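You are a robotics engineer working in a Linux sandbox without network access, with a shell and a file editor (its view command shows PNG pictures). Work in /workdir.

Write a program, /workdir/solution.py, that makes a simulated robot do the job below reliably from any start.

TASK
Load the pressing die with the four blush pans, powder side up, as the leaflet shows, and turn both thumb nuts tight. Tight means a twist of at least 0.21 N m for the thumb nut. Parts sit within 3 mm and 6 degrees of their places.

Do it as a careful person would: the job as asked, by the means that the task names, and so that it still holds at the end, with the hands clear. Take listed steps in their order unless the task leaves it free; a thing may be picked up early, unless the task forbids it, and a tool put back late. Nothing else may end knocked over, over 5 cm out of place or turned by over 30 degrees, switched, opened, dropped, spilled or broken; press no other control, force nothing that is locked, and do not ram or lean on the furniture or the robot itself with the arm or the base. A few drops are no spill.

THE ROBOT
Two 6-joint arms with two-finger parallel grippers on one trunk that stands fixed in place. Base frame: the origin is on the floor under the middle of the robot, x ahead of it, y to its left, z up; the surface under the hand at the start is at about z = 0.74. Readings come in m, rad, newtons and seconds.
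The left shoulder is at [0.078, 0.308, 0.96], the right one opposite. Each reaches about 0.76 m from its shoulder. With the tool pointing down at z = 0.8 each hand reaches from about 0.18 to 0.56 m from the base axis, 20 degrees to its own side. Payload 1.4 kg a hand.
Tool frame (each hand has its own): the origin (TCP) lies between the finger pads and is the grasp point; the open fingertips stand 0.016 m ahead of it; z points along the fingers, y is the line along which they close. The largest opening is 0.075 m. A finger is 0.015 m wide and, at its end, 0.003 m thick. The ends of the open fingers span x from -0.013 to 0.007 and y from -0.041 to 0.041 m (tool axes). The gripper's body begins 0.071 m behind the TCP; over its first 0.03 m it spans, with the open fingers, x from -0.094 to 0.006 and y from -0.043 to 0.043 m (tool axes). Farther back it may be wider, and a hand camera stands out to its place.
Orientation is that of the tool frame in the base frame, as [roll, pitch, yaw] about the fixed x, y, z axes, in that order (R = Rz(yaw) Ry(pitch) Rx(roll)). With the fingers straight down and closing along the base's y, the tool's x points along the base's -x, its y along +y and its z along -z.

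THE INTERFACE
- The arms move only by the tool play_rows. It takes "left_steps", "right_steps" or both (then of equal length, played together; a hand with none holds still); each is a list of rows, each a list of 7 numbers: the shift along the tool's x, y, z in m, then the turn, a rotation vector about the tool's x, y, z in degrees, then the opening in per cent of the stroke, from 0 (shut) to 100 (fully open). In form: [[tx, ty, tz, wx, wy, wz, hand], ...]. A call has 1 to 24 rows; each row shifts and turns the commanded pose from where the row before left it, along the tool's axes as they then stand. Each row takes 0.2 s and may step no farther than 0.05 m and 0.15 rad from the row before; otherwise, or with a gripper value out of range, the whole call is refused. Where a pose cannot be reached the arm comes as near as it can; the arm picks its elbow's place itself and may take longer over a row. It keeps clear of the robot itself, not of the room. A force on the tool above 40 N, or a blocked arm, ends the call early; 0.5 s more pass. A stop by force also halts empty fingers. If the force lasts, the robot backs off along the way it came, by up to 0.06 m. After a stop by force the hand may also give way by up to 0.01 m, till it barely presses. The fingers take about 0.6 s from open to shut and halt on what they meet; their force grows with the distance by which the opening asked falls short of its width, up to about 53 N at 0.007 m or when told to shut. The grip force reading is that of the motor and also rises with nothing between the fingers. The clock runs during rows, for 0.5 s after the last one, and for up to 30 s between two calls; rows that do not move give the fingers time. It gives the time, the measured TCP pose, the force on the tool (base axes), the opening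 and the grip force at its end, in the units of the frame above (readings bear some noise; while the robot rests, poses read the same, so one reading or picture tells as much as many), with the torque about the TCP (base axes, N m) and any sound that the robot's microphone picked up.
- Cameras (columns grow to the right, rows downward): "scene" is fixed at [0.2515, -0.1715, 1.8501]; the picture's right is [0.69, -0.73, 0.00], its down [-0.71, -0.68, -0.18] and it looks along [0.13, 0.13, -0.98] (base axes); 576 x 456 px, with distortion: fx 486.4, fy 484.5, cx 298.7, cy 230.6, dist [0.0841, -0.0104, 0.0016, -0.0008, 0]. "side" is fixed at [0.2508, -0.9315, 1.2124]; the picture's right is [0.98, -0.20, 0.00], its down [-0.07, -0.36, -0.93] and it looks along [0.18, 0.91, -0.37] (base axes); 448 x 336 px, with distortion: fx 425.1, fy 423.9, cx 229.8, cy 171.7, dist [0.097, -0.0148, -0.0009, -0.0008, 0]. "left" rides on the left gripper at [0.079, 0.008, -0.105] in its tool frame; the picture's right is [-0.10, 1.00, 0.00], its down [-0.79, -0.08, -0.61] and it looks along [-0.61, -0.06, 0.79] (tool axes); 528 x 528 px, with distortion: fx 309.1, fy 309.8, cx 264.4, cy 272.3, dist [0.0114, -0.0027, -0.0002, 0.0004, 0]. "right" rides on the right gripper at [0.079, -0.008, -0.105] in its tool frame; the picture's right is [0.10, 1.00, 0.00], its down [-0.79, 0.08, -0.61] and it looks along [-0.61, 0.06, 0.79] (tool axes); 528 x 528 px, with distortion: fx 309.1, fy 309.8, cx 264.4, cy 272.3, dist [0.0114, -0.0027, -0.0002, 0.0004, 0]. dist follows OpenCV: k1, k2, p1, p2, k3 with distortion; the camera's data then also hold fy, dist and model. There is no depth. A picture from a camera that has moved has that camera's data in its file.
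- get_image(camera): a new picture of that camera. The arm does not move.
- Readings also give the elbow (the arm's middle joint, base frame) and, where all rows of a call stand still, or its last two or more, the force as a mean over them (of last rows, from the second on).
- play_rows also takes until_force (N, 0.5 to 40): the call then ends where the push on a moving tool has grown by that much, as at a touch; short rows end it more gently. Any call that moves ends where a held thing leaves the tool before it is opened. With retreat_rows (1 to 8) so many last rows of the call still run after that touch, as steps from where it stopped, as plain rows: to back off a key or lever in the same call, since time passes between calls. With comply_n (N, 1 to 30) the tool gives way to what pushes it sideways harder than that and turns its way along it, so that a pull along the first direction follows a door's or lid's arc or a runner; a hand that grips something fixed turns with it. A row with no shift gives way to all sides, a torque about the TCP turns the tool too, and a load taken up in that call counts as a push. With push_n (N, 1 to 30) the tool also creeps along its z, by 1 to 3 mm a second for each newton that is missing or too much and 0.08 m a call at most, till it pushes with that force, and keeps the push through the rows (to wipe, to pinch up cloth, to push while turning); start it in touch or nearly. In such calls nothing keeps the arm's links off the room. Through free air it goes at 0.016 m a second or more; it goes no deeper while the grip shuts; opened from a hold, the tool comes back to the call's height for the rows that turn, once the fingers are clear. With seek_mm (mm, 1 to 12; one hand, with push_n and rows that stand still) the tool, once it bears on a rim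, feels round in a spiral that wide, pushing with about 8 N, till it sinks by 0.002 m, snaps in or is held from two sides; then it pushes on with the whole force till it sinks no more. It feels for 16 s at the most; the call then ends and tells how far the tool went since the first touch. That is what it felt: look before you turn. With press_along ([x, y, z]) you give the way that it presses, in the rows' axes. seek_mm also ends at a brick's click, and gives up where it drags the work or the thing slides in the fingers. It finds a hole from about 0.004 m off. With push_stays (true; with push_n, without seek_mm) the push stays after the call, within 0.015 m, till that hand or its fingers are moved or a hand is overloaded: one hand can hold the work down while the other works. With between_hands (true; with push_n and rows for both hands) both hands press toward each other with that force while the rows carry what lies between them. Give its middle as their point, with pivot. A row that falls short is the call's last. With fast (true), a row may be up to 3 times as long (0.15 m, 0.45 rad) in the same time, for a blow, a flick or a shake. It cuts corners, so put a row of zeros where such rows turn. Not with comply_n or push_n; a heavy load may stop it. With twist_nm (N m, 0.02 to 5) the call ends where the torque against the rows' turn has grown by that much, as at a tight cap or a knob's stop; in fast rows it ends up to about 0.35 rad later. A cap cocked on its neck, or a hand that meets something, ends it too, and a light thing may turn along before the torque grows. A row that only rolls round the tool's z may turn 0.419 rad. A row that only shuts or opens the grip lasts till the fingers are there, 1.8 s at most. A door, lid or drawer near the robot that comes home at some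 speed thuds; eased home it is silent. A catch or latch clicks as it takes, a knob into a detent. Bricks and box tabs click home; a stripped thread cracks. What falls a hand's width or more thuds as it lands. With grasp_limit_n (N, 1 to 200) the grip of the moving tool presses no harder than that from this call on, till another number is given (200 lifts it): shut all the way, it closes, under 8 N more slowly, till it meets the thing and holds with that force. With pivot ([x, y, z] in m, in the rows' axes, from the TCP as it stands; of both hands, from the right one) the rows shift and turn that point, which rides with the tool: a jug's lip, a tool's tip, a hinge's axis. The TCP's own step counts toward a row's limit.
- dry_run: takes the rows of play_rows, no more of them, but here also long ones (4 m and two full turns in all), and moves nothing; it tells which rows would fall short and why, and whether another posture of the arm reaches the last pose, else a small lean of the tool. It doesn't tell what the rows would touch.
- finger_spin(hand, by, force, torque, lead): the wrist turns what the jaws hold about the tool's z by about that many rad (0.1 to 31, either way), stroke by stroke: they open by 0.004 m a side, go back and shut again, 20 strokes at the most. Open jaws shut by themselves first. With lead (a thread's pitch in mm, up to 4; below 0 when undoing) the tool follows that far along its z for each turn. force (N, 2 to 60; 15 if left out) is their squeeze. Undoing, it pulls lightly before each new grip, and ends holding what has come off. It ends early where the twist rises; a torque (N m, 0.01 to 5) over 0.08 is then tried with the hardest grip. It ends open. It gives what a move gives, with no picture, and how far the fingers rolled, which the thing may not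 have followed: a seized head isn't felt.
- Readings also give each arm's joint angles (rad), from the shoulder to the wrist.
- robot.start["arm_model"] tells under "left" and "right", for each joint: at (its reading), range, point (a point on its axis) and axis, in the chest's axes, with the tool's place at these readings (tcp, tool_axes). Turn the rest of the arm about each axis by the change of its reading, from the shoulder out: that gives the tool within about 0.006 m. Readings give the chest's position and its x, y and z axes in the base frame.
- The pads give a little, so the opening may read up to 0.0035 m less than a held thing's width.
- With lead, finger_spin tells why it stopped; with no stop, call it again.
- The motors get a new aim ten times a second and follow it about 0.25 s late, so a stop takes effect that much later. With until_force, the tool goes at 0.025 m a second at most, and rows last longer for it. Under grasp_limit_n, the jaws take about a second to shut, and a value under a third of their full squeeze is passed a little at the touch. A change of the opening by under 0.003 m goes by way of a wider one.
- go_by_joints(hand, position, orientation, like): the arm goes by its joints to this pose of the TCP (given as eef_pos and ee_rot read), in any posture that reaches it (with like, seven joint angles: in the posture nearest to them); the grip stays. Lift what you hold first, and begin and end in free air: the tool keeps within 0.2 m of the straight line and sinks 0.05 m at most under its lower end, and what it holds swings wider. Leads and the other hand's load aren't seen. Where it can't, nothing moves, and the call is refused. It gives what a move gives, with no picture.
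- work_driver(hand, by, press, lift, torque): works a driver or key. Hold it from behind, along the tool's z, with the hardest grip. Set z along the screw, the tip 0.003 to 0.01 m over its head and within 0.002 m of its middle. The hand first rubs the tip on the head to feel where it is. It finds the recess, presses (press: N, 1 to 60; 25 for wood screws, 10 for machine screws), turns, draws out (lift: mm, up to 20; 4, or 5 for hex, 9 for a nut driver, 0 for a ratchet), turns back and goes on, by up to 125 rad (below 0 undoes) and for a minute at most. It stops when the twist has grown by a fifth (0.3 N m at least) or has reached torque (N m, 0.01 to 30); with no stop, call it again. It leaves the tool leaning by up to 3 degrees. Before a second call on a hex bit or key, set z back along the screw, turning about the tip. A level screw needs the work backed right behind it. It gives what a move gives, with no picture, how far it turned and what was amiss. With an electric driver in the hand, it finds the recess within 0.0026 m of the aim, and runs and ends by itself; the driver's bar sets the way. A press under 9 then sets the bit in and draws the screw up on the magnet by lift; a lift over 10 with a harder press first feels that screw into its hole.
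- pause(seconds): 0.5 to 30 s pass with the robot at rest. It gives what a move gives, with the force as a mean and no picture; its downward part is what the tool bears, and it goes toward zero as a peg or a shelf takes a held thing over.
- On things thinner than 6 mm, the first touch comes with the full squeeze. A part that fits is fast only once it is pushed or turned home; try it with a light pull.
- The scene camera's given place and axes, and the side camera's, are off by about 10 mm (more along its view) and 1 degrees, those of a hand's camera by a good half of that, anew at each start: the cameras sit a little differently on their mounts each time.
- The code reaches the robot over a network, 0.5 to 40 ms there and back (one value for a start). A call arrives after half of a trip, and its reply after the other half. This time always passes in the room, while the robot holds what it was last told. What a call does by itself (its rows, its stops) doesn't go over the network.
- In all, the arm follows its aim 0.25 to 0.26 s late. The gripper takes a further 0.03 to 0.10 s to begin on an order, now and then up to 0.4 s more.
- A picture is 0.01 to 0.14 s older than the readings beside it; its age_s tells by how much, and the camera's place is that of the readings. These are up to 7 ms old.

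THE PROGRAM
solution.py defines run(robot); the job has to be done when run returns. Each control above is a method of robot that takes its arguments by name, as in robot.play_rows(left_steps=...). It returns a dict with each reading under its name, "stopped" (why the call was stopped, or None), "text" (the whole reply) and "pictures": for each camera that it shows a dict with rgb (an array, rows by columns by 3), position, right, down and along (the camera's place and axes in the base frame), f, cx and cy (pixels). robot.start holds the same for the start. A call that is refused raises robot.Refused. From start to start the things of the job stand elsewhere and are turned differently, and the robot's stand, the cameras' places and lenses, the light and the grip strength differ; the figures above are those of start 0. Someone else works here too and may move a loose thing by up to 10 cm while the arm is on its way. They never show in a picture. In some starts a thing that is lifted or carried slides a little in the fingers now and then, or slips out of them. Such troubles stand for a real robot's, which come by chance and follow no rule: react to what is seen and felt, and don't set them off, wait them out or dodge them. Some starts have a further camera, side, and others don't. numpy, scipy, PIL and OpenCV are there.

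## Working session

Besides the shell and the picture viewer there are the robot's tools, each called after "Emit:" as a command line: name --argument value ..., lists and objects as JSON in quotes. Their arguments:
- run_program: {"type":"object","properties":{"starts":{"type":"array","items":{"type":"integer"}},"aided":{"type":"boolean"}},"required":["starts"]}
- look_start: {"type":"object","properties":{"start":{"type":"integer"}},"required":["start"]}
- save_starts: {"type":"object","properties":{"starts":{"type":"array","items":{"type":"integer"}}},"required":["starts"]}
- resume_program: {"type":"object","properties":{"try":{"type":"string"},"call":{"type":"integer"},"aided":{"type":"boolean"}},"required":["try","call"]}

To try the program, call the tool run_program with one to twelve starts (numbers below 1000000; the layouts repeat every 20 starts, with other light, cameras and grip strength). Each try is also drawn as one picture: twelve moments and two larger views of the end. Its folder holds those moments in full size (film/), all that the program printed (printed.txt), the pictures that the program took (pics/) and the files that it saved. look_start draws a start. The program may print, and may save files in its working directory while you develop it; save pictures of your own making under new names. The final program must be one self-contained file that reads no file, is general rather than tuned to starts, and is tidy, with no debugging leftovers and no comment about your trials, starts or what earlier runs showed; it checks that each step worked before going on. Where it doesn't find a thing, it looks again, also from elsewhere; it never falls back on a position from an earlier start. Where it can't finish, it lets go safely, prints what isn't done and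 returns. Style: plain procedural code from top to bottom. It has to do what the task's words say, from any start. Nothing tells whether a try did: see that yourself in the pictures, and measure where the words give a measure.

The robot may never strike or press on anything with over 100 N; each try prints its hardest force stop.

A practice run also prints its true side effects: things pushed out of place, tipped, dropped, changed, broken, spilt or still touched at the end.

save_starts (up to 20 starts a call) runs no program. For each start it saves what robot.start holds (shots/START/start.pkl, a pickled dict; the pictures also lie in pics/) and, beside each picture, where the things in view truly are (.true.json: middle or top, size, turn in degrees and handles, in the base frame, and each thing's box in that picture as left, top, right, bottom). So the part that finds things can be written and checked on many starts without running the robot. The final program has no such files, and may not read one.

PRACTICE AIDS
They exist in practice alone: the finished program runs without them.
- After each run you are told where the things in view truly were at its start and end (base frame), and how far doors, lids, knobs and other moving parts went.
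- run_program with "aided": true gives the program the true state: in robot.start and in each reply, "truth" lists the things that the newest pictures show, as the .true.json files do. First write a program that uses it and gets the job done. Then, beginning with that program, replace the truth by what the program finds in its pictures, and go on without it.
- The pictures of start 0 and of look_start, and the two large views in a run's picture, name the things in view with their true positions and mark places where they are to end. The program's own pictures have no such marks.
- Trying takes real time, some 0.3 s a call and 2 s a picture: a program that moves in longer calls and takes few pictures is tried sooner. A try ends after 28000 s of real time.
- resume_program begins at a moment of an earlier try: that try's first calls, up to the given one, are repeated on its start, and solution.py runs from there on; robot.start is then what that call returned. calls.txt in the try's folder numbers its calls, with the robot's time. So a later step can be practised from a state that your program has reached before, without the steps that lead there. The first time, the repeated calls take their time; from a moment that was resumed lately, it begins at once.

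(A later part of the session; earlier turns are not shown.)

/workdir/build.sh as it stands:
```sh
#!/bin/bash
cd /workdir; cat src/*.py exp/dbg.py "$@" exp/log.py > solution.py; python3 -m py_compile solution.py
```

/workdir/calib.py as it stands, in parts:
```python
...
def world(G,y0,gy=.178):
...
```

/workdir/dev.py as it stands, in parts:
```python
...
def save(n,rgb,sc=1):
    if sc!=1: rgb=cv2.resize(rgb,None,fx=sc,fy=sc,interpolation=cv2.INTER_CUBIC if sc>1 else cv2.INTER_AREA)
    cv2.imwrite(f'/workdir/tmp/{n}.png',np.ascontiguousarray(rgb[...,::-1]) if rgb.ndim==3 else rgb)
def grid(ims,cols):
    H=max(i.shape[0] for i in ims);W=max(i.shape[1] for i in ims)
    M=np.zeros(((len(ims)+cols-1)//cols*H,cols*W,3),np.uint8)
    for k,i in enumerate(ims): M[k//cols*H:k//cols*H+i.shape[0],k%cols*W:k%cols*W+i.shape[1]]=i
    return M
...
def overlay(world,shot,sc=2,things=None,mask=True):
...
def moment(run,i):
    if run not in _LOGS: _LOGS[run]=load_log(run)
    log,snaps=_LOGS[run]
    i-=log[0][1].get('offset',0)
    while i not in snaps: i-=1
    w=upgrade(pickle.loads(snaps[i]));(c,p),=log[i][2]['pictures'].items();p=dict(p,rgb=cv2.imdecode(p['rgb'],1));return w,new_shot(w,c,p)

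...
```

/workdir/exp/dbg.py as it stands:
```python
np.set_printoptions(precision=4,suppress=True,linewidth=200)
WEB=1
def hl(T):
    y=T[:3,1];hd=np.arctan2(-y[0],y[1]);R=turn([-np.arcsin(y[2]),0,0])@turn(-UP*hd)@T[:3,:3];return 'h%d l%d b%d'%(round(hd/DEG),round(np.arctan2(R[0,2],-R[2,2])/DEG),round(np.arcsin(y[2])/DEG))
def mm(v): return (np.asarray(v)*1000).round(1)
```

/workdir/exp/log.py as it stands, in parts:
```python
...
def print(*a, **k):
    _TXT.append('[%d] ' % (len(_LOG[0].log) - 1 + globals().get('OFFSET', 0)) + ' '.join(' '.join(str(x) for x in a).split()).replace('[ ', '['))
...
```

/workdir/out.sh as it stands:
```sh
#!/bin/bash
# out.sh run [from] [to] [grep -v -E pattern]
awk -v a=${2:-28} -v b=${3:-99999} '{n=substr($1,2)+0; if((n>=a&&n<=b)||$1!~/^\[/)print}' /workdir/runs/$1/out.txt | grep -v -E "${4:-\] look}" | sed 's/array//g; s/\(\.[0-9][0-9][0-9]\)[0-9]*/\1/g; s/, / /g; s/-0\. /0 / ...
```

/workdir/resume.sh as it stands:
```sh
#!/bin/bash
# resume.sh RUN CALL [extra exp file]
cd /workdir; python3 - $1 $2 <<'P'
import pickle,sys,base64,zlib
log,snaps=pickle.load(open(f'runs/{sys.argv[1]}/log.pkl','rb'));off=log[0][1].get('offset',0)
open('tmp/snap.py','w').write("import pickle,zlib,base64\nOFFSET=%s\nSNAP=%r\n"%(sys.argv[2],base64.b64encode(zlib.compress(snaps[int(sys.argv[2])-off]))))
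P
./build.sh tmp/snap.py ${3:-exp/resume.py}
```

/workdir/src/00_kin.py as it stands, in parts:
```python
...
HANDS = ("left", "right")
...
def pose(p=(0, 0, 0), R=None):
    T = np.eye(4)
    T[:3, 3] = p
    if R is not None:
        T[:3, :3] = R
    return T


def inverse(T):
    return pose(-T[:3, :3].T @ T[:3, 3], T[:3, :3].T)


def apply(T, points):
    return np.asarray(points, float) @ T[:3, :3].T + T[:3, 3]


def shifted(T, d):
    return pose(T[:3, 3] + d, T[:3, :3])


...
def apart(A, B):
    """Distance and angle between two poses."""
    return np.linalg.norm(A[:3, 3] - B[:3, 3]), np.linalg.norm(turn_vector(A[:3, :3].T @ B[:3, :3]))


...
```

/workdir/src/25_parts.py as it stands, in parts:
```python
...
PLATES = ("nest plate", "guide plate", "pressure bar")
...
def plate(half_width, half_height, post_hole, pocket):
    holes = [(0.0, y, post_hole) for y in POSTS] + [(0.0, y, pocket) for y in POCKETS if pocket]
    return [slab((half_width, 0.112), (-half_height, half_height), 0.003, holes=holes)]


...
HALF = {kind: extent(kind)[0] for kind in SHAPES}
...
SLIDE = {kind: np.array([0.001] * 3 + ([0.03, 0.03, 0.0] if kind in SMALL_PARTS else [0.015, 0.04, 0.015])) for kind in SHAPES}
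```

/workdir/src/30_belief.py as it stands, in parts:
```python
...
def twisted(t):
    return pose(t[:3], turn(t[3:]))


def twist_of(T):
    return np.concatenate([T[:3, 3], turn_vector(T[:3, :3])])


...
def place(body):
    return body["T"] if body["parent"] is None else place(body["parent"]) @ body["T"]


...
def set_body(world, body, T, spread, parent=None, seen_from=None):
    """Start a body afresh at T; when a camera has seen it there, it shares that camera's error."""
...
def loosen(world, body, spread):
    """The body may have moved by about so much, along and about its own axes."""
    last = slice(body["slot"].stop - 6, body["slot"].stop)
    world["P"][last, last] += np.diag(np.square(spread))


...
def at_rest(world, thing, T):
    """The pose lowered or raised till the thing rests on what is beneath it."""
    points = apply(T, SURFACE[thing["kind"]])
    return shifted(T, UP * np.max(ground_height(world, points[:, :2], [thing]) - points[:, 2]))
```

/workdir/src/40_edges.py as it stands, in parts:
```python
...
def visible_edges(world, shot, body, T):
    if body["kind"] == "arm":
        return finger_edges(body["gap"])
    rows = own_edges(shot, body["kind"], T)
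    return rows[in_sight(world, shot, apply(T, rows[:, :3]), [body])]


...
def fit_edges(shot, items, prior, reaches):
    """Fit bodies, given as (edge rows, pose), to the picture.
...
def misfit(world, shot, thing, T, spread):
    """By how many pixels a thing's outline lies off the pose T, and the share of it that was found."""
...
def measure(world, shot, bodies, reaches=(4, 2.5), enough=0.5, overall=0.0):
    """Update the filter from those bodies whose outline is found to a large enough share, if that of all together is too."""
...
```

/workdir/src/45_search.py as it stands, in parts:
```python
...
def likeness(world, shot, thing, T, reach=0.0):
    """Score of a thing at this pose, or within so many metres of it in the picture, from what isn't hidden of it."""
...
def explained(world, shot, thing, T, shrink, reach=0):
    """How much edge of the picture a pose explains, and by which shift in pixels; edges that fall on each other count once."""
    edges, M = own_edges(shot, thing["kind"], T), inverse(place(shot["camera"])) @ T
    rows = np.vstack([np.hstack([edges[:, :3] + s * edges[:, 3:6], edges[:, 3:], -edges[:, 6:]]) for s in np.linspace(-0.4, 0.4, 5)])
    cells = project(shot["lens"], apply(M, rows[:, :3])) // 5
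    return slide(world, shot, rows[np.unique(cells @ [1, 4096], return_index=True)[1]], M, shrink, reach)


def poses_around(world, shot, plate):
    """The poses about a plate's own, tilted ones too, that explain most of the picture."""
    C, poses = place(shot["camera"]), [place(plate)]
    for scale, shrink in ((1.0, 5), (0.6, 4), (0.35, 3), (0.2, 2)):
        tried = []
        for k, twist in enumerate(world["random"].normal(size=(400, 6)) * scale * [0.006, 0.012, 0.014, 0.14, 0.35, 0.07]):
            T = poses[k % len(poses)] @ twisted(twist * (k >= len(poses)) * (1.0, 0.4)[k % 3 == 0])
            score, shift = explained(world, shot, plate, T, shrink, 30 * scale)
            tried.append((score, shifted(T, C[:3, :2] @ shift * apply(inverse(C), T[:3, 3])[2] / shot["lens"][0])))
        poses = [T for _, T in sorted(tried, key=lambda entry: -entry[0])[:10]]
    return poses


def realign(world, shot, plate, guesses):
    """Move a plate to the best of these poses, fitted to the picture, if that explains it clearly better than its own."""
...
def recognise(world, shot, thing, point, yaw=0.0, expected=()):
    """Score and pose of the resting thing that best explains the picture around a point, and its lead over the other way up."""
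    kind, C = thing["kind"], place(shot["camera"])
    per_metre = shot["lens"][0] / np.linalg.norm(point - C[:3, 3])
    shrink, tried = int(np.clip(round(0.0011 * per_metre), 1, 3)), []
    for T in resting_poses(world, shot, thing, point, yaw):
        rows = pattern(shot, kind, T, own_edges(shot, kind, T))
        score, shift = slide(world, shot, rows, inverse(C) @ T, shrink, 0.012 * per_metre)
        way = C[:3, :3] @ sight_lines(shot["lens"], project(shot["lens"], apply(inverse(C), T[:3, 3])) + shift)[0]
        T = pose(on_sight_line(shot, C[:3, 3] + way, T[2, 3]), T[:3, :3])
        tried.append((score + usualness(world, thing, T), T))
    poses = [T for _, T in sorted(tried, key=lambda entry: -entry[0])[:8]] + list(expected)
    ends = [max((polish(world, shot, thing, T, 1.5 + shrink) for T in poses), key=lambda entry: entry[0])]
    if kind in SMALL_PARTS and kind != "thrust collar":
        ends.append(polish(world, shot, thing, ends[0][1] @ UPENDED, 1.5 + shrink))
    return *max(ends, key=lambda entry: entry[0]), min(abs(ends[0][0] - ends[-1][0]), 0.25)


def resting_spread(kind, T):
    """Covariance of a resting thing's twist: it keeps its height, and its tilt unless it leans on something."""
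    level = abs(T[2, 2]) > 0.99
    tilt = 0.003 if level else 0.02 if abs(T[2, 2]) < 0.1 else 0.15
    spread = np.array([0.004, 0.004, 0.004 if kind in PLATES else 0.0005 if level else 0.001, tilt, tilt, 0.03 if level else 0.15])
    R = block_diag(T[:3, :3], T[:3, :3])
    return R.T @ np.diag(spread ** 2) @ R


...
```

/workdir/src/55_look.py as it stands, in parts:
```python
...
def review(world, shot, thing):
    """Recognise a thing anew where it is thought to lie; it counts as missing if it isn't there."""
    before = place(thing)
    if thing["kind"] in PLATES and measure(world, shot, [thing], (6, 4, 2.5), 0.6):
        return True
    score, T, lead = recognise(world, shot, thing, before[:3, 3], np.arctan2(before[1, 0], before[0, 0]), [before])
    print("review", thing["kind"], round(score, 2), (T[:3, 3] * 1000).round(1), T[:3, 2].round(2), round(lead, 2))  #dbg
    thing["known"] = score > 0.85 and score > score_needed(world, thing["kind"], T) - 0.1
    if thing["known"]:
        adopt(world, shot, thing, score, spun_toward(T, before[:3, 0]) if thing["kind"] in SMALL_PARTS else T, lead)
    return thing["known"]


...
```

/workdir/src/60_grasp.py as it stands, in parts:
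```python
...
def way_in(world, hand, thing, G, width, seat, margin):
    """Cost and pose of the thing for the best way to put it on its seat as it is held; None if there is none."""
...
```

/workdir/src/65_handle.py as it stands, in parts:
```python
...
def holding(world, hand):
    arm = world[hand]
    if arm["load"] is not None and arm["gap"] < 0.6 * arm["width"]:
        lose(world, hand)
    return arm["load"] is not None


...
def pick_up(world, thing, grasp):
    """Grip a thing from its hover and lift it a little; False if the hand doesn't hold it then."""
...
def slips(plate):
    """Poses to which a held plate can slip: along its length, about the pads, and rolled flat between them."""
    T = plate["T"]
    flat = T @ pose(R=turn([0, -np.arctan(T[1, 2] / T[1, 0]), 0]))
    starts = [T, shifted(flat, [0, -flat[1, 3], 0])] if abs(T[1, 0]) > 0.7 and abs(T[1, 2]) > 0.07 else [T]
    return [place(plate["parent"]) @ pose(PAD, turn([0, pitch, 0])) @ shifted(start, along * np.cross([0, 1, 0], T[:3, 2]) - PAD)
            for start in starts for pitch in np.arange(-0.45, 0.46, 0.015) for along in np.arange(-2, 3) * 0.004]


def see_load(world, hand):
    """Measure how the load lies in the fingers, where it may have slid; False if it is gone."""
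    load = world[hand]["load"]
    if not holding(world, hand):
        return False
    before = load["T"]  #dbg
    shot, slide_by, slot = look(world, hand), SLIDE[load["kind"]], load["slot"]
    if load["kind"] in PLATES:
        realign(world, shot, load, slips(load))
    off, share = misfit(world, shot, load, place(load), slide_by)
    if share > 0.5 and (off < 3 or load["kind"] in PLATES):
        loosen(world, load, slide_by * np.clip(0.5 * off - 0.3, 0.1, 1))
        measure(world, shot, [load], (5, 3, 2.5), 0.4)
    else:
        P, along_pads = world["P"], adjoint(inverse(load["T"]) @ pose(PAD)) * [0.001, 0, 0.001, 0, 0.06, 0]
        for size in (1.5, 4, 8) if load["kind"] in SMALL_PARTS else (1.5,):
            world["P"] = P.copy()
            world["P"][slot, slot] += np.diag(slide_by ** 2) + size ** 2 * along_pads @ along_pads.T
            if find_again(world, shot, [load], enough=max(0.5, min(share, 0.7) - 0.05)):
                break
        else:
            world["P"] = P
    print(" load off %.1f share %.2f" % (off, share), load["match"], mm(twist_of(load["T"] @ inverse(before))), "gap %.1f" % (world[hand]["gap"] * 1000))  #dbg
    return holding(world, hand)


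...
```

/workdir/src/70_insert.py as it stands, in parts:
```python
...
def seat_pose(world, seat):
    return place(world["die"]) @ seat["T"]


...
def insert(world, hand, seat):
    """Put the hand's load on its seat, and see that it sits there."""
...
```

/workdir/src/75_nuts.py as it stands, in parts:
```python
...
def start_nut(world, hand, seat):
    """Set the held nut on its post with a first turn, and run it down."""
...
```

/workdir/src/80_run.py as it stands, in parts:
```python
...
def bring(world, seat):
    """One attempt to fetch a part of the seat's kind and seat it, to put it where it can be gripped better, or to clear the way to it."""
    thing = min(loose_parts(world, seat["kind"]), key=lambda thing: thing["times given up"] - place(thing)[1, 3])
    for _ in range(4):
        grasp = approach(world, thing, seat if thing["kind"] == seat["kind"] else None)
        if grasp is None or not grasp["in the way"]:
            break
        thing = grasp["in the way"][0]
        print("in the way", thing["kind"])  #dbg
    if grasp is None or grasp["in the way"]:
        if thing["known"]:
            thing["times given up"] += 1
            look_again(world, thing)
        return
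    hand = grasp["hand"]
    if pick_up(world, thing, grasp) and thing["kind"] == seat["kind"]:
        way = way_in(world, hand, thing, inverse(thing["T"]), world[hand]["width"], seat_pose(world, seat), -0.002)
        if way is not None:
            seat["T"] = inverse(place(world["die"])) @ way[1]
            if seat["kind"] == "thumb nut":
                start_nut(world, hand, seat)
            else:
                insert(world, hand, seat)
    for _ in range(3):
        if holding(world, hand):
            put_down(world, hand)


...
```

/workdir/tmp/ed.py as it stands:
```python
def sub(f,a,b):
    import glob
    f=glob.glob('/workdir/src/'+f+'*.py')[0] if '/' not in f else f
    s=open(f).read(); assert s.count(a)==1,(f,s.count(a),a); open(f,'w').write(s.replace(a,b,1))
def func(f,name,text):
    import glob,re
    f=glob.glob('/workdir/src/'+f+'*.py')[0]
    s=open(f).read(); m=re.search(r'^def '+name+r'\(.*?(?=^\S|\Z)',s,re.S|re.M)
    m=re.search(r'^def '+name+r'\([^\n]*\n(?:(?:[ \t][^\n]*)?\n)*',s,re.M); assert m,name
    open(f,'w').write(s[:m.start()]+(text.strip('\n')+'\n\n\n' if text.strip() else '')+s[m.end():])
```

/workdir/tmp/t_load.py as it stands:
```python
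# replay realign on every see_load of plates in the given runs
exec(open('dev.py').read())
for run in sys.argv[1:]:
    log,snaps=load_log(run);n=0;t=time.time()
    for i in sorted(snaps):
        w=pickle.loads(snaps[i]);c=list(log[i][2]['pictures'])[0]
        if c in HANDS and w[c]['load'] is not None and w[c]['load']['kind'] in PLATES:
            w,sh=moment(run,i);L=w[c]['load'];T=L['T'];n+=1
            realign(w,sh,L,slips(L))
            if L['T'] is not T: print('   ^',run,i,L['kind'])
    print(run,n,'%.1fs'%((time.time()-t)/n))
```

View /workdir/tmp/a.png

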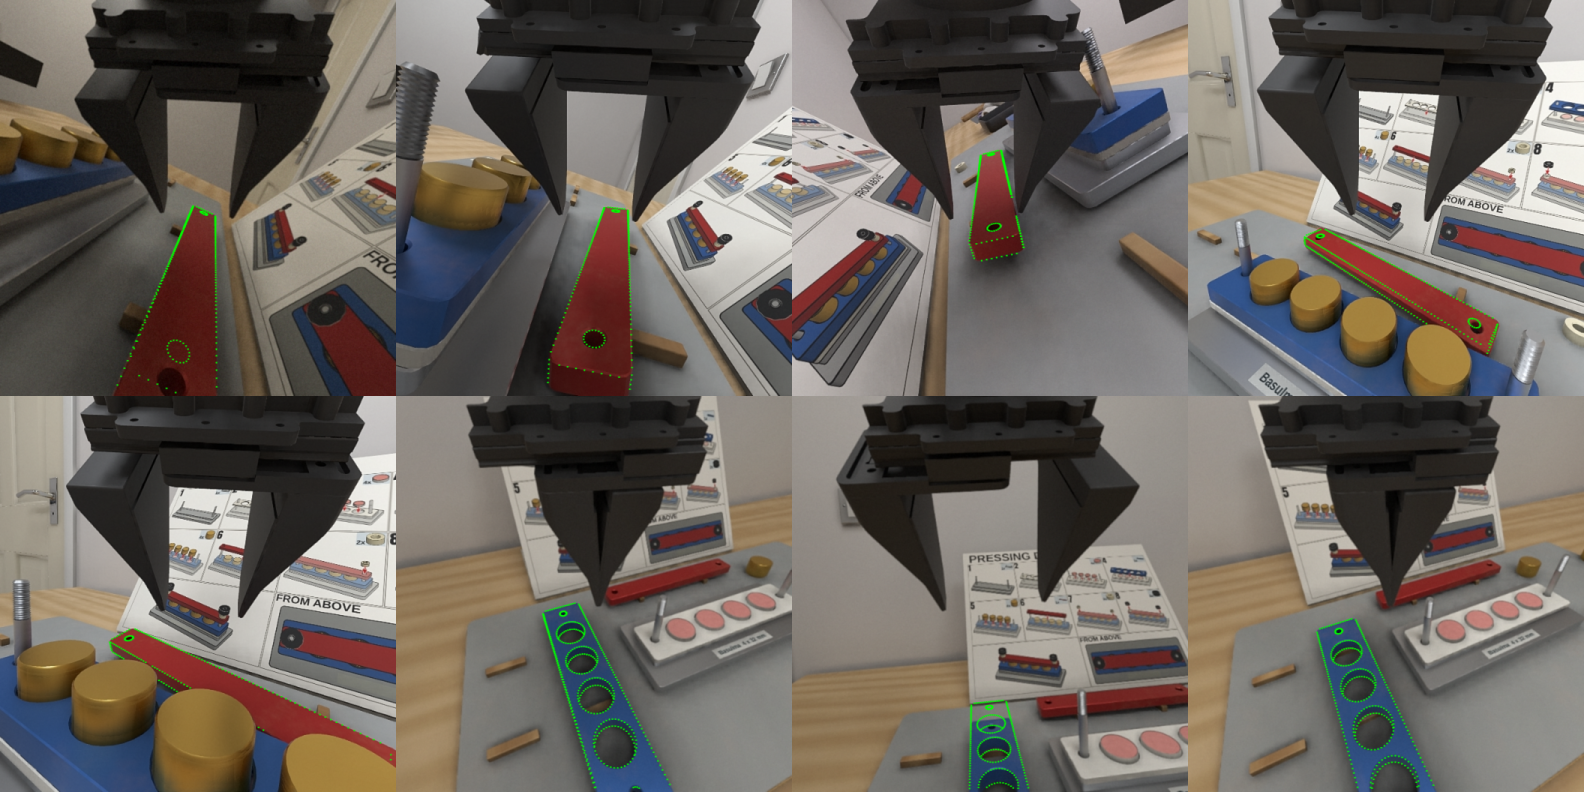

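```bash
cd /workdir && cat > tmp/e.py <<'E'
exec(open('tmp/ed.py').read())
func('45','poses_around','''
def poses_around(world, shot, plate, poses):
    """Poses of a plate near these, tilted ones too, that explain most of the picture."""
    C = place(shot["camera"])
    poses = [T @ pose([0, along, 0]) for T in poses for along in np.arange(-6, 7) * 0.004]
    for scale, shrink in ((1.0, 5), (0.6, 4), (0.35, 3), (0.2, 2)):
        tried = []
        for k, twist in enumerate(world["random"].normal(size=(450, 6)) * scale * [0.006, 0.01, 0.014, 0.14, 0.35, 0.07]):
            T = poses[k % len(poses)] @ twisted(twist * (k >= len(poses)) * (1.0, 0.4)[k % 3 == 0])
            score, shift = explained(world, shot, plate, T, shrink, 30 * scale)
            tried.append((score, shifted(T, C[:3, :2] @ shift * apply(inverse(C), T[:3, 3])[2] / shot["lens"][0])))
        poses = [T for _, T in sorted(tried, key=lambda entry: -entry[0])[:10]]
    return poses
''')
func('45','realign','''
def best_pose(world, shot, plate, first, guesses):
    """The guess that explains the picture best once it is fitted to it; the first pose, unless a guess is clearly better."""
    guesses, fits = sorted(guesses, key=lambda T: -explained(world, shot, plate, T, 4)[0])[:10], []
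    for T, rounds in [(first, [(3, 2.5)])] + [(T, [(12, 7), (5, 2.5)]) for T in [first] + guesses]:
        for reaches in rounds:
            rows = visible_edges(world, shot, plate, T)
            if len(rows) >= 14:
                T = T @ twisted(fit_edges(shot, [(rows, T)], np.diag(len(rounds) * SLIDE[plate["kind"]]) ** 2, reaches)[0][0])
        fits.append((explained(world, shot, plate, T, 1)[0], T))
    score, T = max(fits, key=lambda fit: fit[0])
    if score > 1.03 * fits[0][0] + 3:  #dbg
        print("realign %d > %d" % (score, fits[0][0]), mm(twist_of(inverse(first) @ T)))  #dbg
    return T if score > 1.03 * fits[0][0] + 3 else first
''')
sub('65','''    if load["kind"] in PLATES:
        realign(world, shot, load, slips(load))
''','''    T = best_pose(world, shot, load, place(load), slips(load)) if load["kind"] in PLATES else place(load)
    if not np.allclose(T, place(load)):
        load["T"] = inverse(world[hand]["T"]) @ T
        loosen(world, load, slide_by)
''')
sub('45','''    return *max(ends, key=lambda entry: entry[0]), min''','''    elif kind in PLATES and shot["name"] in HANDS and (ends[0][0] > 0.4 or len(expected)):
        T = best_pose(world, shot, thing, ends[0][1], poses_around(world, shot, thing, [ends[0][1], *expected]))
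        T = best_pose(world, shot, thing, T, [T @ pose([0, along, 0]) for along in np.arange(-8, 9) * 0.003])
        if not np.allclose(T, ends[0][1]) and at_rest(world, thing, T)[2, 3] < T[2, 3] + 0.005:
            ends = [(likeness(world, shot, thing, T), T)]
    return *max(ends, key=lambda entry: entry[0]), min''')
sub('45','''    level = abs(T[2, 2]) > 0.99
    tilt = 0.003 if level else 0.02 if abs(T[2, 2]) < 0.1 else 0.15
''','''    level = abs(T[2, 2]) > (0.9999 if kind in PLATES else 0.99)
    tilt = 0.003 if level else 0.02 if abs(T[2, 2]) < 0.1 else 0.15
''')
sub('55','''    if thing["kind"] in PLATES and measure(world, shot, [thing], (6, 4, 2.5), 0.6):
        return True
''','''    if thing["kind"] in PLATES and misfit(world, shot, thing, before, SLIDE[thing["kind"]])[0] < 5 and measure(world, shot, [thing], (6, 4, 2.5), 0.6):
        return True
''')
E
python3 tmp/e.py
cat > tmp/t_hunt.py <<'E'
exec(open('dev.py').read())
import builtins
for a in sys.argv[1:]:
    run,i,kind=a.split(':');run='028_start'+run if '_' not in run else run
    w,sh=moment(run,int(i));kind=[k for k in PLATES if kind in k][0];L=w[kind];t=time.time()
    w0,_=moment(run,int(i)-1);set_body(w,L,place(w0[kind]),SLIDE[kind])
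    print(a);review(w,sh,L);print('  ->',L['known'],place(L)[:3,3],place(L)[:3,2].round(3),'%.0fs'%(time.time()-t))
E
OMP_NUM_THREADS=1 python3 tmp/t_hunt.py 97:283:bar 60:371:bar 60:400:bar 60:407:bar 60:411:bar 60:417:bar 91:234:guide | cut -c1-100 & OMP_NUM_THREADS=1 python3 tmp/t_load.py 028_start86 026_start63 026_start66 > tmp/o1; wait; grep -v '\^' tmp/o1 | cut -c1-100
```

```text
97:283:bar
realign 95 > 84 [ -0.2 -10.9   0.8  12.4 -36.1   1.6]
review pressure bar 1.41 [655.6  -8.8 764.8] [-0.04 -0.    1.  ] 0.0
  -> True [ 0.6556 -0.0088  0.7648] [-0.038 -0.005  0.999] 3s
60:371:bar
realign 38 > 4 [-20.  -95.7   1.9 162.3 150.8 -80.8]
review pressure bar 0.14 [640.4  25.3 764.9] [0. 0. 1.] 0.0
  -> False [ 0.6217 -0.0561  0.7873] [0.092 0.071 0.993] 2s
60:400:bar
realign 113 > 35 [   0.9  -66.1   -1.5   39.8 -256.4   -0.7]
review pressure bar 1.54 [633.9 -44.8 765.3] [-0.26 -0.    0.97] 0.0
  -> True [ 0.6339 -0.0448  0.7653] [-0.257 -0.001  0.967] 2s
60:407:bar
  -> True [ 0.6352 -0.0383  0.7667] [-0.222  0.017  0.975] 0s
60:411:bar
realign 109 > 57 [  5.8   0.2   1.3 -40.2 241.9  50.1]
review pressure bar 1.27 [632.9 -44.9 766.4] [-0.24  0.    0.97] 0.0
  -> True [ 0.6331 -0.045   0.7662] [-0.244  0.001  0.97 ] 2s
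60:417:bar
realign 118 > 61 [  1.3   3.7  -1.5 -42.  251.8  53. ]
review pressure bar 1.26 [635.  -42.5 765.3] [-0.25  0.    0.97] 0.0
  -> True [ 0.636  -0.0416  0.7648] [-0.26   0.004  0.966] 2s
91:234:guide
realign 84 > 16 [  0.6 -59.3   0.7   5.2  -4.  -16.6]
review guide plate 1.04 [510.4 170.1 768.4] [ 0.01 -0.    1.  ] 0.0
  -> True [0.5108 0.1701 0.7681] [ 0.005 -0.004  1.   ] 3sTraceback (most recent call last):
  File "/workdir/tmp/t_load.py", line 9, in <module>
    realign(w,sh,L,slips(L))
    ^^^^^^^
NameError: name 'realign' is not defined
```

```bash
cd /workdir && sed -i "s/realign(w,sh,L,slips(L))/T=place(L);T2=best_pose(w,sh,L,T,slips(L))/; s/if L\['T'\] is not T/if T2 is not T/" tmp/t_load.py && cat > tmp/e.py <<'E'
exec(open('tmp/ed.py').read())
sub('80','''    if pick_up(world, thing, grasp) and thing["kind"] == seat["kind"]:
        way = way_in(world, hand, thing, inverse(thing["T"]), world[hand]["width"], seat_pose(world, seat), -0.002)
        if way is not None:
            seat["T"] = inverse(place(world["die"])) @ way[1]
            if seat["kind"] == "thumb nut":
                start_nut(world, hand, seat)
            else:
                insert(world, hand, seat)
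''','''    for _ in range(2 if pick_up(world, thing, grasp) and thing["kind"] == seat["kind"] else 0):
        held = thing["T"]
        way = way_in(world, hand, thing, inverse(held), world[hand]["width"], seat_pose(world, seat), -0.002)
        if way is None:
            break
        seat["T"] = inverse(place(world["die"])) @ way[1]
        if seat["kind"] == "thumb nut":
            start_nut(world, hand, seat)
        else:
            insert(world, hand, seat)
        if not holding(world, hand) or apart(held, thing["T"])[1] < 0.1:
            break
''')
E
python3 tmp/e.py; (OMP_NUM_THREADS=1 python3 tmp/t_load.py 028_start86 026_start66 > tmp/o1 &  OMP_NUM_THREADS=1 python3 tmp/t_load.py 026_start63 > tmp/o2; wait); cat tmp/o1 tmp/o2 | tr '\n' ' ' | sed 's/realign/\n/g' | cut -c1-130
```

```text
 279 > 264 [-1.  -0.3 -0.1  2.  -6.5 -8.4]    ^ 028_start86 43 nest plate 
 72 > 9 [ 0.4  0.4  0.3 -3.  23.1 11.8]    ^ 028_start86 367 pressure bar 
 70 > 42 [ 0.4  0.5  0.3 -3.2 20.4 11.5]    ^ 028_start86 369 pressure bar 
 67 > 50 [ 0.4  0.5  0.3 -3.6 21.2 11.1]    ^ 028_start86 371 pressure bar 028_start86 14 0.8s 
 230 > 208 [ -0.    1.   -0.   -1.4 -15.7   0.3]    ^ 026_start66 273 guide plate 
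 227 > 212 [ -0.    1.    0.   -1.1 -17.5   0.2]    ^ 026_start66 275 guide plate 
 237 > 206 [-0.   1.1 -0.1 -1.1 -7.2  0.1]    ^ 026_start66 293 guide plate 
 236 > 209 [-0.   1.1 -0.1 -0.9 -6.1 -0.3]    ^ 026_start66 295 guide plate 026_start66 34 0.8s 
 294 > 259 [ -0.7   0.   -0.    0.4 -12.6   1.9]    ^ 026_start63 43 nest plate 
 284 > 253 [-1.  -0.  -0.2 -0.6 -8.   3.1]    ^ 026_start63 47 nest plate 
 195 > 186 [-0.   1.3 -0.2 -1.9 14.2  0.9]    ^ 026_start63 178 guide plate 
 202 > 192 [ 0.   1.2 -0.2 -1.3 13.3  1.6]    ^ 026_start63 180 guide plate 
 209 > 191 [ 0.   1.2 -0.3 -1.6 11.8  1.6]    ^ 026_start63 182 guide plate 
 116 > 106 [-0.   4.   0.2 -3.2  0.4 -0.2]    ^ 026_start63 366 pressure bar 
 127 > 104 [ -0.8   6.1   2.3   0.1 142.5   0.1]    ^ 026_start63 368 pressure bar 
 123 > 113 [-0.1  4.3  0.2 -4.  -9.3 -1.6]    ^ 026_start63 370 pressure bar 
 120 > 113 [-0.4  4.9  1.4 -5.5 69.2 -1.6]    ^ 026_start63 372 pressure bar 
 124 > 116 [ -0.1   4.1   0.2  -4.3 -12.4  -1.6]    ^ 026_start63 374 pressure bar 
 126 > 110 [-0.1  4.   0.2 -3.2 -5.7 -1. ]    ^ 026_start63 376 pressure bar 
 122 > 110 [  0.    4.4  -0.   -2.3 -16.6  -0.4]    ^ 026_start63 379 pressure bar 
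 123 > 113 [-0.   4.5  0.2 -3.  -4.6 -0.6]    ^ 026_start63 381 pressure bar 
 117 > 109 [-0.4  5.4  1.4 -4.3 84.8 -0.9]    ^ 026_start63 383 pressure bar 
 124 > 115 [-0.1  4.5  0.2 -2.1 -1.5 -0.6]    ^ 026_start63 385 pressure bar 
 119 > 106 [-0.2  4.8  0.7  7.8 37.3  3.8]    ^ 026_start63 387 pressure bar 
 121 > 107 [ -0.1   4.4   0.1   7.8 -10.1   3.6]    ^ 026_start63 389 pressure bar 
 120 > 104 [ -0.1   4.4   0.1   7.4 -14.    3.6]    ^ 026_start63 391 pressure bar 
 111 > 96 [-0.2  5.2  0.7  0.7 29.5  1.3]    ^ 026_start63 393 pressure bar 
 111 > 90 [-0.2  5.2  0.7  1.  31.7  1.9]    ^ 026_start63 395 pressure bar 
 122 > 109 [-0.   4.5  0.1 -1.4 -1.1  0.2]    ^ 026_start63 397 pressure bar 
 125 > 109 [-0.1  4.8  0.4 -1.9 28.1 -0.2]    ^ 026_start63 399 pressure bar 
 117 > 102 [-0.1  4.6  0.3 -1.4 11.1 -0.1]    ^ 026_start63 403 pressure bar 
 112 > 100 [  0.    4.4  -0.   -1.  -19.1  -0. ]    ^ 026_start63 405 pressure bar 
 118 > 102 [-0.   4.4  0.2 -2.2  7.3 -0. ]    ^ 026_start63 411 pressure bar 
 122 > 104 [-0.1  4.4  0.3 -2.2 13.2 -0.2]    ^ 026_start63 413 pressure bar 
 111 > 95 [  0.    4.2  -0.1  -2.4 -25.6  -0.5]    ^ 026_start63 415 pressure bar 
 110 > 100 [-0.1  4.4  0.2 -1.5 10.3  0. ]    ^ 026_start63 417 pressure bar 
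 117 > 100 [-0.1  4.6  0.4 -0.8 34.6 -0. ]    ^ 026_start63 421 pressure bar 
 119 > 101 [-0.1  4.5  0.4 -1.  33.3  0. ]    ^ 026_start63 423 pressure bar 
 116 > 97 [-0.1  4.4  0.3 -1.7 23.4 -0.2]    ^ 026_start63 425 pressure bar 
 114 > 99 [-0.1  4.5  0.4 -1.6 26.2 -0.2]    ^ 026_start63 427 pressure bar 
 106 > 93 [-0.4  5.9  1.2  6.9 90.1  3.8]    ^ 026_start63 430 pressure bar 
 101 > 93 [-0.3  5.9  1.2  6.8 93.8  4.4]    ^ 026_start63 433 pressure bar 
 103 > 90 [-0.1  4.6  0.4 -0.4 42.3  0.3]    ^ 026_start63 436 pressure bar 
 111 > 90 [-0.   1.4  0.2  0.1 26.5  0.3]    ^ 026_start63 439 pressure bar 
 113 > 102 [-0.   2.7  0.2  0.5 29.2  0.4]    ^ 026_start63 445 pressure bar 
 113 > 99 [ -0.3  -2.8   1.8   2.5 168.1   1.4]    ^ 026_start63 447 pressure bar 026_start63 46 0.8s 
```

```bash
cd /workdir && ./out.sh 026_start63 355 372 'look|found'; ./out.sh 026_start63 436 456 'look|found'; cat > tmp/t.py <<'E'
exec(open('dev.py').read())
ims=[]
for run,i in (('026_start63',368),('026_start63',43)):
    w,sh=moment(run,i);h=sh['name'];L=w[h]['load']
    crop=lambda im: im[::-1,::-1][380:,270:790]
    ims.append(crop(overlay(w,sh,2,things=[L],mask=False)))
    L['T']=inverse(w[h]['T'])@best_pose(w,sh,L,place(L),slips(L))
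    if i!=43: ims.append(crop(overlay(w,sh,2,things=[L],mask=False)))
save('a',grid(ims,3))
E
python3 tmp/t.py
```

```text
[363] gripped gap 31.4 of 32.3 off [-.3 -.8 .3] [.58 -.02 1.34]
[366] load off 5.0 share .94 .789 [-2 1.5 2.1 29.3 2.8 -20.4] gap 31.4
[368] load off .3 share .81 .826 [-.1 -.1 .1 -3.2 .9 3.1] gap 31.4
[370] load off .3 share .82 .814 [0 -.1 .1 -4.5 .2 3.8] gap 31.4
[370] line [-.9 1.4 34.8] .01
[372] load off .3 share .81 .806 [.1 -.1 0 -3.6 -.1 2.9] gap 31.4
[372] line [-1.2 1.4 34.4] .0
[436] load off .5 share .72 .725 [0 0 0 -.5 .9 0 ] gap 31.4
[436] low 5 1 [.8 -2.7 23.1] lag [.9 -2.1 3.3] [0 -1 -1]
[437] low 5 0 [.9 -2.6 21.7] lag [1 -2.5 1.6] [-2 -1 -2]
[439] load off .6 share .98 .941 [0 0 0 .5 .7 -.7] gap 31.4
[439] low 5 1 [.6 -3.1 17.2] lag [.6 -2.8 2.4] [0 -1 -1]
[440] low 5 0 [.9 -3 16.1] lag [1 -2.8 1.9] [0 0 -2]
[442] load off .2 share .93 .937 [0 0 0 1.8 .1 -1.7] gap 31.4
[442] low 5 1 [.6 -3 11.9] lag [1 -2.9 3 ] [0 -2 -1]
[443] low 5 0 [.6 -2.9 10.3] lag [.6 -2.8 1.4] [1 -2 -3]
[445] load off 2.0 share .96 .957 [-.2 .2 0 8 10.8 -7.2] gap 31.4
[445] low 5 1 [.6 -3.3 7.2] lag [.7 -2.8 3.9] [-1 -2 -1]
[447] load off .3 share .97 .952 [0 .1 0 3.8 1.1 -3.2] gap 31.4
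[447] low 5 2 [.6 -3.2 6.5] lag [.8 -3.1 2.5] [-1 -2 -3]
[448] low 5 0 [.4 -3.2 5.2] lag [.5 -3.1 1.7] [-1 1 -2]
[450] load off .9 share .95 .948 [0 0 -.1 .7 2.5 -1.3] gap 31.4
[450] low 5 1 [.2 -4.7 .9] lag [.6 -2.8 2.8] [0 -1 -1]
[454] seated? pressure bar 1.5 .78 1.18
[454] pick thrust collar left [.573 .36 .75 ] h82 l21 b0 cost 10.7
realign 127 > 104 [ -0.8   6.1   2.3   0.1 142.5   0.1]
realign 294 > 259 [ -0.7   0.   -0.    0.4 -12.6   1.9]
```

View /workdir/tmp/a.png

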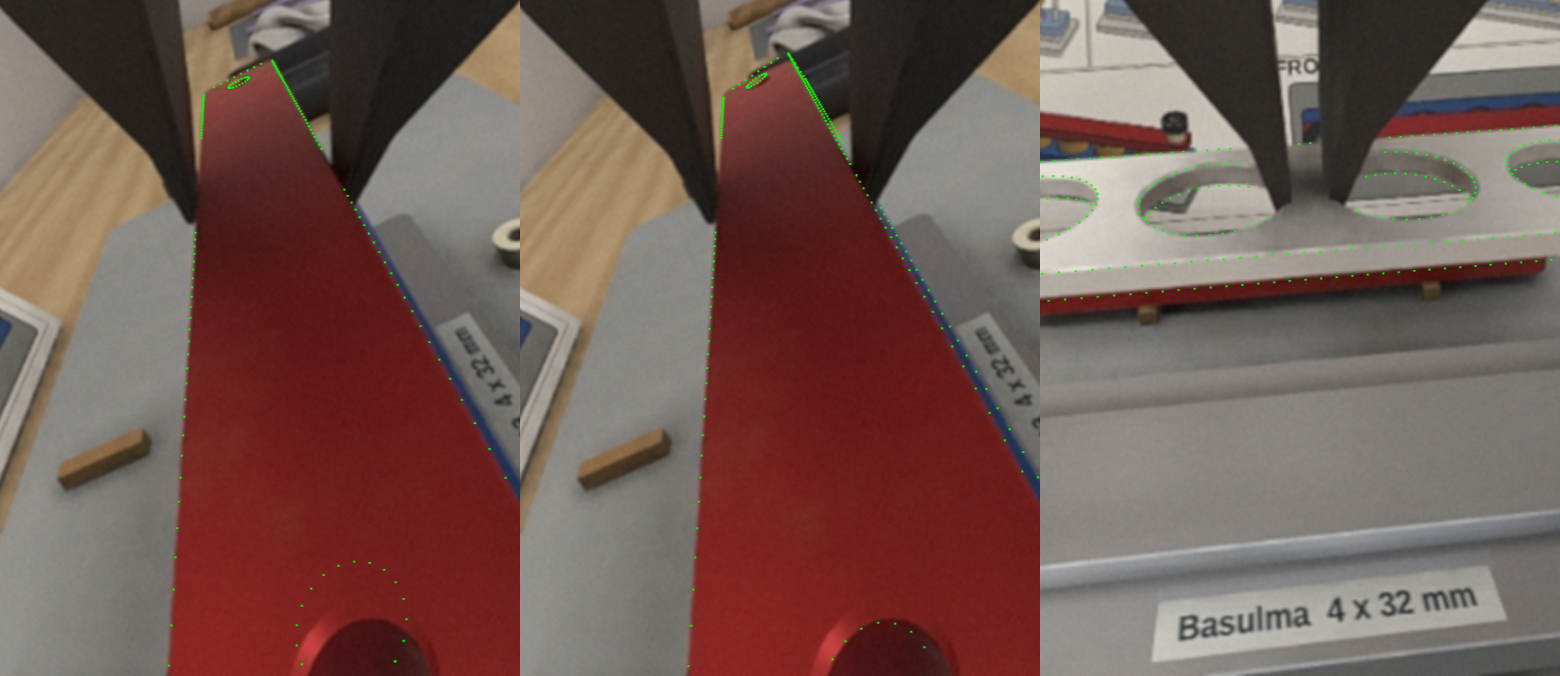

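```bash
cd /workdir && cat > tmp/e.py <<'E'
exec(open('tmp/ed.py').read())
sub('45','fits.append((explained(world, shot, plate, T, 1)[0], T))','fits.append((explained(world, shot, plate, T, 1)[0] - min(150 * max(apart(first, T)[1] - 0.02, 0), 20), T))')
sub('65','if abs(T[1, 0]) > 0.7 and abs(T[1, 2]) > 0.07 else [T]','if abs(T[1, 2]) > 0.07 and -0.003 < plate["parent"]["gap"] - 2 * HALF[plate["kind"]][0] < 0.0004 else [T]')
E
python3 tmp/e.py; (OMP_NUM_THREADS=1 python3 tmp/t_load.py 028_start60 > tmp/o1 &  OMP_NUM_THREADS=1 python3 tmp/t_load.py 026_start63 > tmp/o2; wait); cat tmp/o1 | tr '\n' ' ' | sed 's/realign/\n/g' | cut -c1-100; grep realign tmp/o2 | tr -d '[]' | awk '{printf "%s/%s ", $6, $9}'; ./resume.sh 028_start60 343
```

```text
 146 > 114 [-0.  -0.3 -0.   3.6  1.2  0.9]    ^ 028_start60 177 guide plate 
 70 > 59 [ 0.2  1.6 -0.3  0.4 21.  22.3]    ^ 028_start60 353 pressure bar 
 55 > 2 [  2.6   1.8  -3.2 -68.7  10.6 -34.8]    ^ 028_start60 355 pressure bar 
 59 > 2 [  2.7   1.8  -3.3 -72.5   9.1 -37.4]    ^ 028_start60 357 pressure bar 
 60 > 0 [  2.8   1.7  -3.5 -76.7   9.2 -39.8]    ^ 028_start60 359 pressure bar 
 52 > 0 [  3.    1.6  -3.7 -83.4   8.8 -45. ]    ^ 028_start60 361 pressure bar 
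 33 > -2 [  1.2   0.   -2.4 -76.  -24.1 -33.8]    ^ 028_start60 366 pressure bar 
 70 > 16 [  0.6  -0.   -1.  -27.   -8.7 -13. ]    ^ 028_start60 387 pressure bar 
 27 > 3 [   4.2   -3.4  -13.3 -299.6 -298.6  -57.5]    ^ 028_start60 391 pressure bar 
 29 > 2 [   4.2   -3.5  -13.4 -301.6 -298.9  -57.8]    ^ 028_start60 393 pressure bar 
 23 > -6 [   1.5   -1.9   -9.2 -198.4 -313.7  -12.8]    ^ 028_start60 395 pressure bar 028_start60 2
0./-12.6 -0./-8. 1.3/14.2 1.2/13.3 1.2/11.8 4./0.4 4.3/-9.3 4.1/-15.5 4./-8.2 4.4/-16.6 4.5/-4.6 4.4/-13.8 4.5/-1.5 4.8/37.3 4.4/-10.1 4.4/-14. 5.2/35.3 5.3/46.8 4.5/9.3 4.8/28.1 4.6/11.1 4.5/-0.8 4.5/24.4 4.4/13.2 4.4/10.3 4.6/34.6 4.5/33.3 4.4/23.4 4.2/-9.1 4.6/41.6 1.4/26.5 2.5/-34.7 2.7/29.2 2.2/21.8 
```

Emit:
resume_program --try "028_start60" --call 343

```text
start 60: the program ran to its end; ended at 896 s after 177 calls; force stops 0; side effects: none; picture: runs/030_start60/film.png
truly, at the start (base frame, m): nest plate middle [0.55, 0.202, 0.763], turned 0.0 degrees; guide plate middle [0.55, 0.118, 0.767], turned 0.0 degrees; pressure bar middle [0.65, -0.06, 0.766], turned -90.0 degrees; blush pan middle [0.317, -0.073, 0.745], turned -164.0 degrees; brass punch middle [0.386, -0.012, 0.753], turned 53.0 degrees; blush pan middle [0.506, -0.334, 0.757], turned -163.0 degrees; brass punch middle [0.449, -0.313, 0.765], turned -162.0 degrees; blush pan middle [0.281, -0.226, 0.745], turned -68.0 degrees; brass punch middle [0.457, -0.065, 0.765], turned 121.0 degrees; blush pan middle [0.293, -0.167, 0.745], turned -76.0 degrees; brass punch middle [0.64, -0.399, 0.756], turned -178.0 degrees; thrust collar middle [0.327, 0.062, 0.745], turned 31.0 degrees; thrust collar middle [0.668, -0.216, 0.757], turned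 -33.0 degrees; thumb nut middle [0.533, -0.281, 0.76], turned -18.0 degrees; thumb nut middle [0.463, -0.173, 0.76], turned -154.0 degrees; die base middle [0.545, -0.06, 0.797], turned -90.0 degrees
truly, at the end (base frame, m): nest plate middle [0.545, -0.06, 0.777], turned 90.0 degrees; guide plate middle [0.545, -0.059, 0.787], turned -90.0 degrees; pressure bar middle [0.546, -0.06, 0.816], turned -90.0 degrees; blush pan middle [0.545, 0.003, 0.779], turned -154.0 degrees; brass punch middle [0.545, 0.004, 0.797], turned 102.0 degrees; blush pan middle [0.545, -0.123, 0.779], turned 145.0 degrees; brass punch middle [0.545, -0.08, 0.797], turned -111.0 degrees; blush pan middle [0.545, -0.081, 0.779], turned -77.0 degrees; brass punch middle [0.545, -0.038, 0.797], turned 131.0 degrees; blush pan middle [0.545, -0.039, 0.779], turned -86.0 degrees; brass punch middle [0.545, -0.122, 0.797], turned 38.0 degrees; thrust collar middle [0.545, 0.039, 0.827], turned 50.0 degrees; thrust collar middle [0.545, -0.157, 0.827], turned -33.0 degrees; thumb nut middle [0.533, -0.281, 0.76], turned -18.0 degrees; thumb nut middle [0.463, -0.173, 0.76], turned -154.0 degrees; pink face cloth middle [0.256, -0.765, 0.761], its own corners [[0.233, -0.676, 0.743], [0.288, -0.769, 0.743], [0.258, -0.873, 0.743], [0.162, -0.722, 0.743]], 33% lying open
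[520] Not done: 2 x thumb nut not in place cpu 139
```

```bash
cd /workdir; R=$(ls -t runs | head -1); echo $R; ./out.sh $R 343 440 'look|found' | head -50
```

```text
030_start60
[343] pick pressure bar right [.653 -.063 .765] h78 l42 b-22 cost 9.5
[352] gripped gap 32.0 of 32.3 off [1.1 1.5 .6] [1.49 .21 1.38]
[355] realign 19 > 6 [-.1 -7.1 4 344 65.1 145.4]
[355] load off .7 share .38 .806 [7.7 -2.5 -7.9 -51.1 -372.9 36.1] gap 32.0
[357] realign 68 > 7 [-.9 1.3 5.2 -2.3 -15.7 -28.2]
[357] load off .4 share .57 .593 [-3.3 -1.5 -4 24.1 15.4 18.6] gap 31.9
[359] realign 72 > 3 [1 3.4 -10.8 -327.9 9.7 -80.6]
[359] load off .2 share .86 .855 [0 3.5 11.8 -41.6 331.4 -49.7] gap 31.5
[359] line [8.1 1.6 29.8] .32
[359] no way right [.541 -.069 .872] [np.float640.001 np.float640.017]
[362] realign 97 > 49 [.2 .2 -.3 -21.9 -10.1 -16 ]
[362] load off .1 share .84 .837 [-.2 0 .4 10.3 26.4 -1.8] gap 31.3
[362] put down [.651 -.064 .765] [.055 -.02 .998] h78 l43 b-21
[367] pick pressure bar right [.646 -.063 .767] h80 l36 b-23 cost 8.7
[374] gripped gap 31.3 of 32.2 off [.5 .3 -.1] [-.85 -.66 .91]
[377] load off 3.0 share .91 .913 [-.7 .9 2.1 57.9 -3.5 -40.2] gap 31.3
[379] load off .2 share .92 .909 [0 0 0 0 .4 .6] gap 31.3
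[381] load off .1 share .92 .898 [0 0 0 .4 .1 -.1] gap 31.3
[381] line [-1.5 -1.4 35.1] .01
[383] load off .8 share .89 .858 [0 0 .1 1.4 -.3 -1 ] gap 31.3
[383] line [-.1 -.5 35.7] .0
[384] low 0 0 [.5 -.3 28.8] lag [.5 -.3 1.1] [0 1 -2]
[385] low 0 0 [.8 0 24.2] lag [.9 0 -.4] [-1 -1 -2]
[386] low 0 0 [.4 .5 17.1] lag [.5 .5 0 ] [0 0 -2]
[387] low 0 0 [0 .4 9.8] lag [.1 .4 -.2] [0 -1 -2]
[388] low 0 0 [.3 .9 3.1] lag [.4 .8 .4] [1 1 -2]
[389] low 0 0 [.7 .4 -.1] lag [.7 .3 1.5] [0 0 -1]
[393] seated? pressure bar 1.7 .86 1.13
[395] seated? pressure bar .5 .79 1.44
[395] pick thrust collar left [.328 .061 .745] h-42 l30 b0 cost 3.0
[398] review thrust collar 1.19 [328.6 58.6 745 ] [0 0 1] .0
[403] gripped gap 17.8 of 20.0 off [-.2 .2 -.1] [-.34 .22 .56]
[406] load off .4 share .86 .851 [-.1 0 -.2 0 1.6 .8] gap 17.8
[408] load off .3 share .85 .840 [0 -.1 0 -.8 1.8 .7] gap 17.6
[410] load off .1 share .83 .870 [0 0 -.1 -.5 1 .3] gap 17.6
[410] line [.4 .6 24.6] .0
[411] low 0 0 [.3 -.4 16.9] lag [.3 -.5 1.3] [0 0 -1]
[412] low 0 0 [.2 -.3 14.1] lag [.3 -.3 1.2] [0 -1 1]
[413] low 0 0 [-.5 -.3 8.1] lag [-.5 -.4 1 ] [0 -1 0]
[414] low 0 0 [-.1 .4 1.8] lag [0 .3 .8] [0 -1 0]
[415] low 0 0 [.2 -.3 .1] lag [.2 -.3 1.2] [0 1 2]
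[419] seated? thrust collar .8 .84 1.12
[419] pick thrust collar right [.67 -.22 .757] h8 l42 b0 cost 3.9
[422] review thrust collar 1.26 [668.9 -219.9 756.9] [0 0 1] .0
[429] gripped gap 18.7 of 20.0 off [.9 .1 0 ] [.13 .03 0 ]
[432] load off .6 share .99 .994 [0 -.1 -.5 0 1.1 .6] gap 18.7
[434] load off .6 share .86 .878 [0 0 .1 -.8 5.6 -.9] gap 18.7
[436] load off .5 share .95 .949 [.1 0 -.2 .5 -3.5 -.6] gap 18.7
[436] line [-1 -.1 25.3] .01
[438] load off .1 share .88 .877 [0 0 0 .3 .1 -.3] gap 18.7
```

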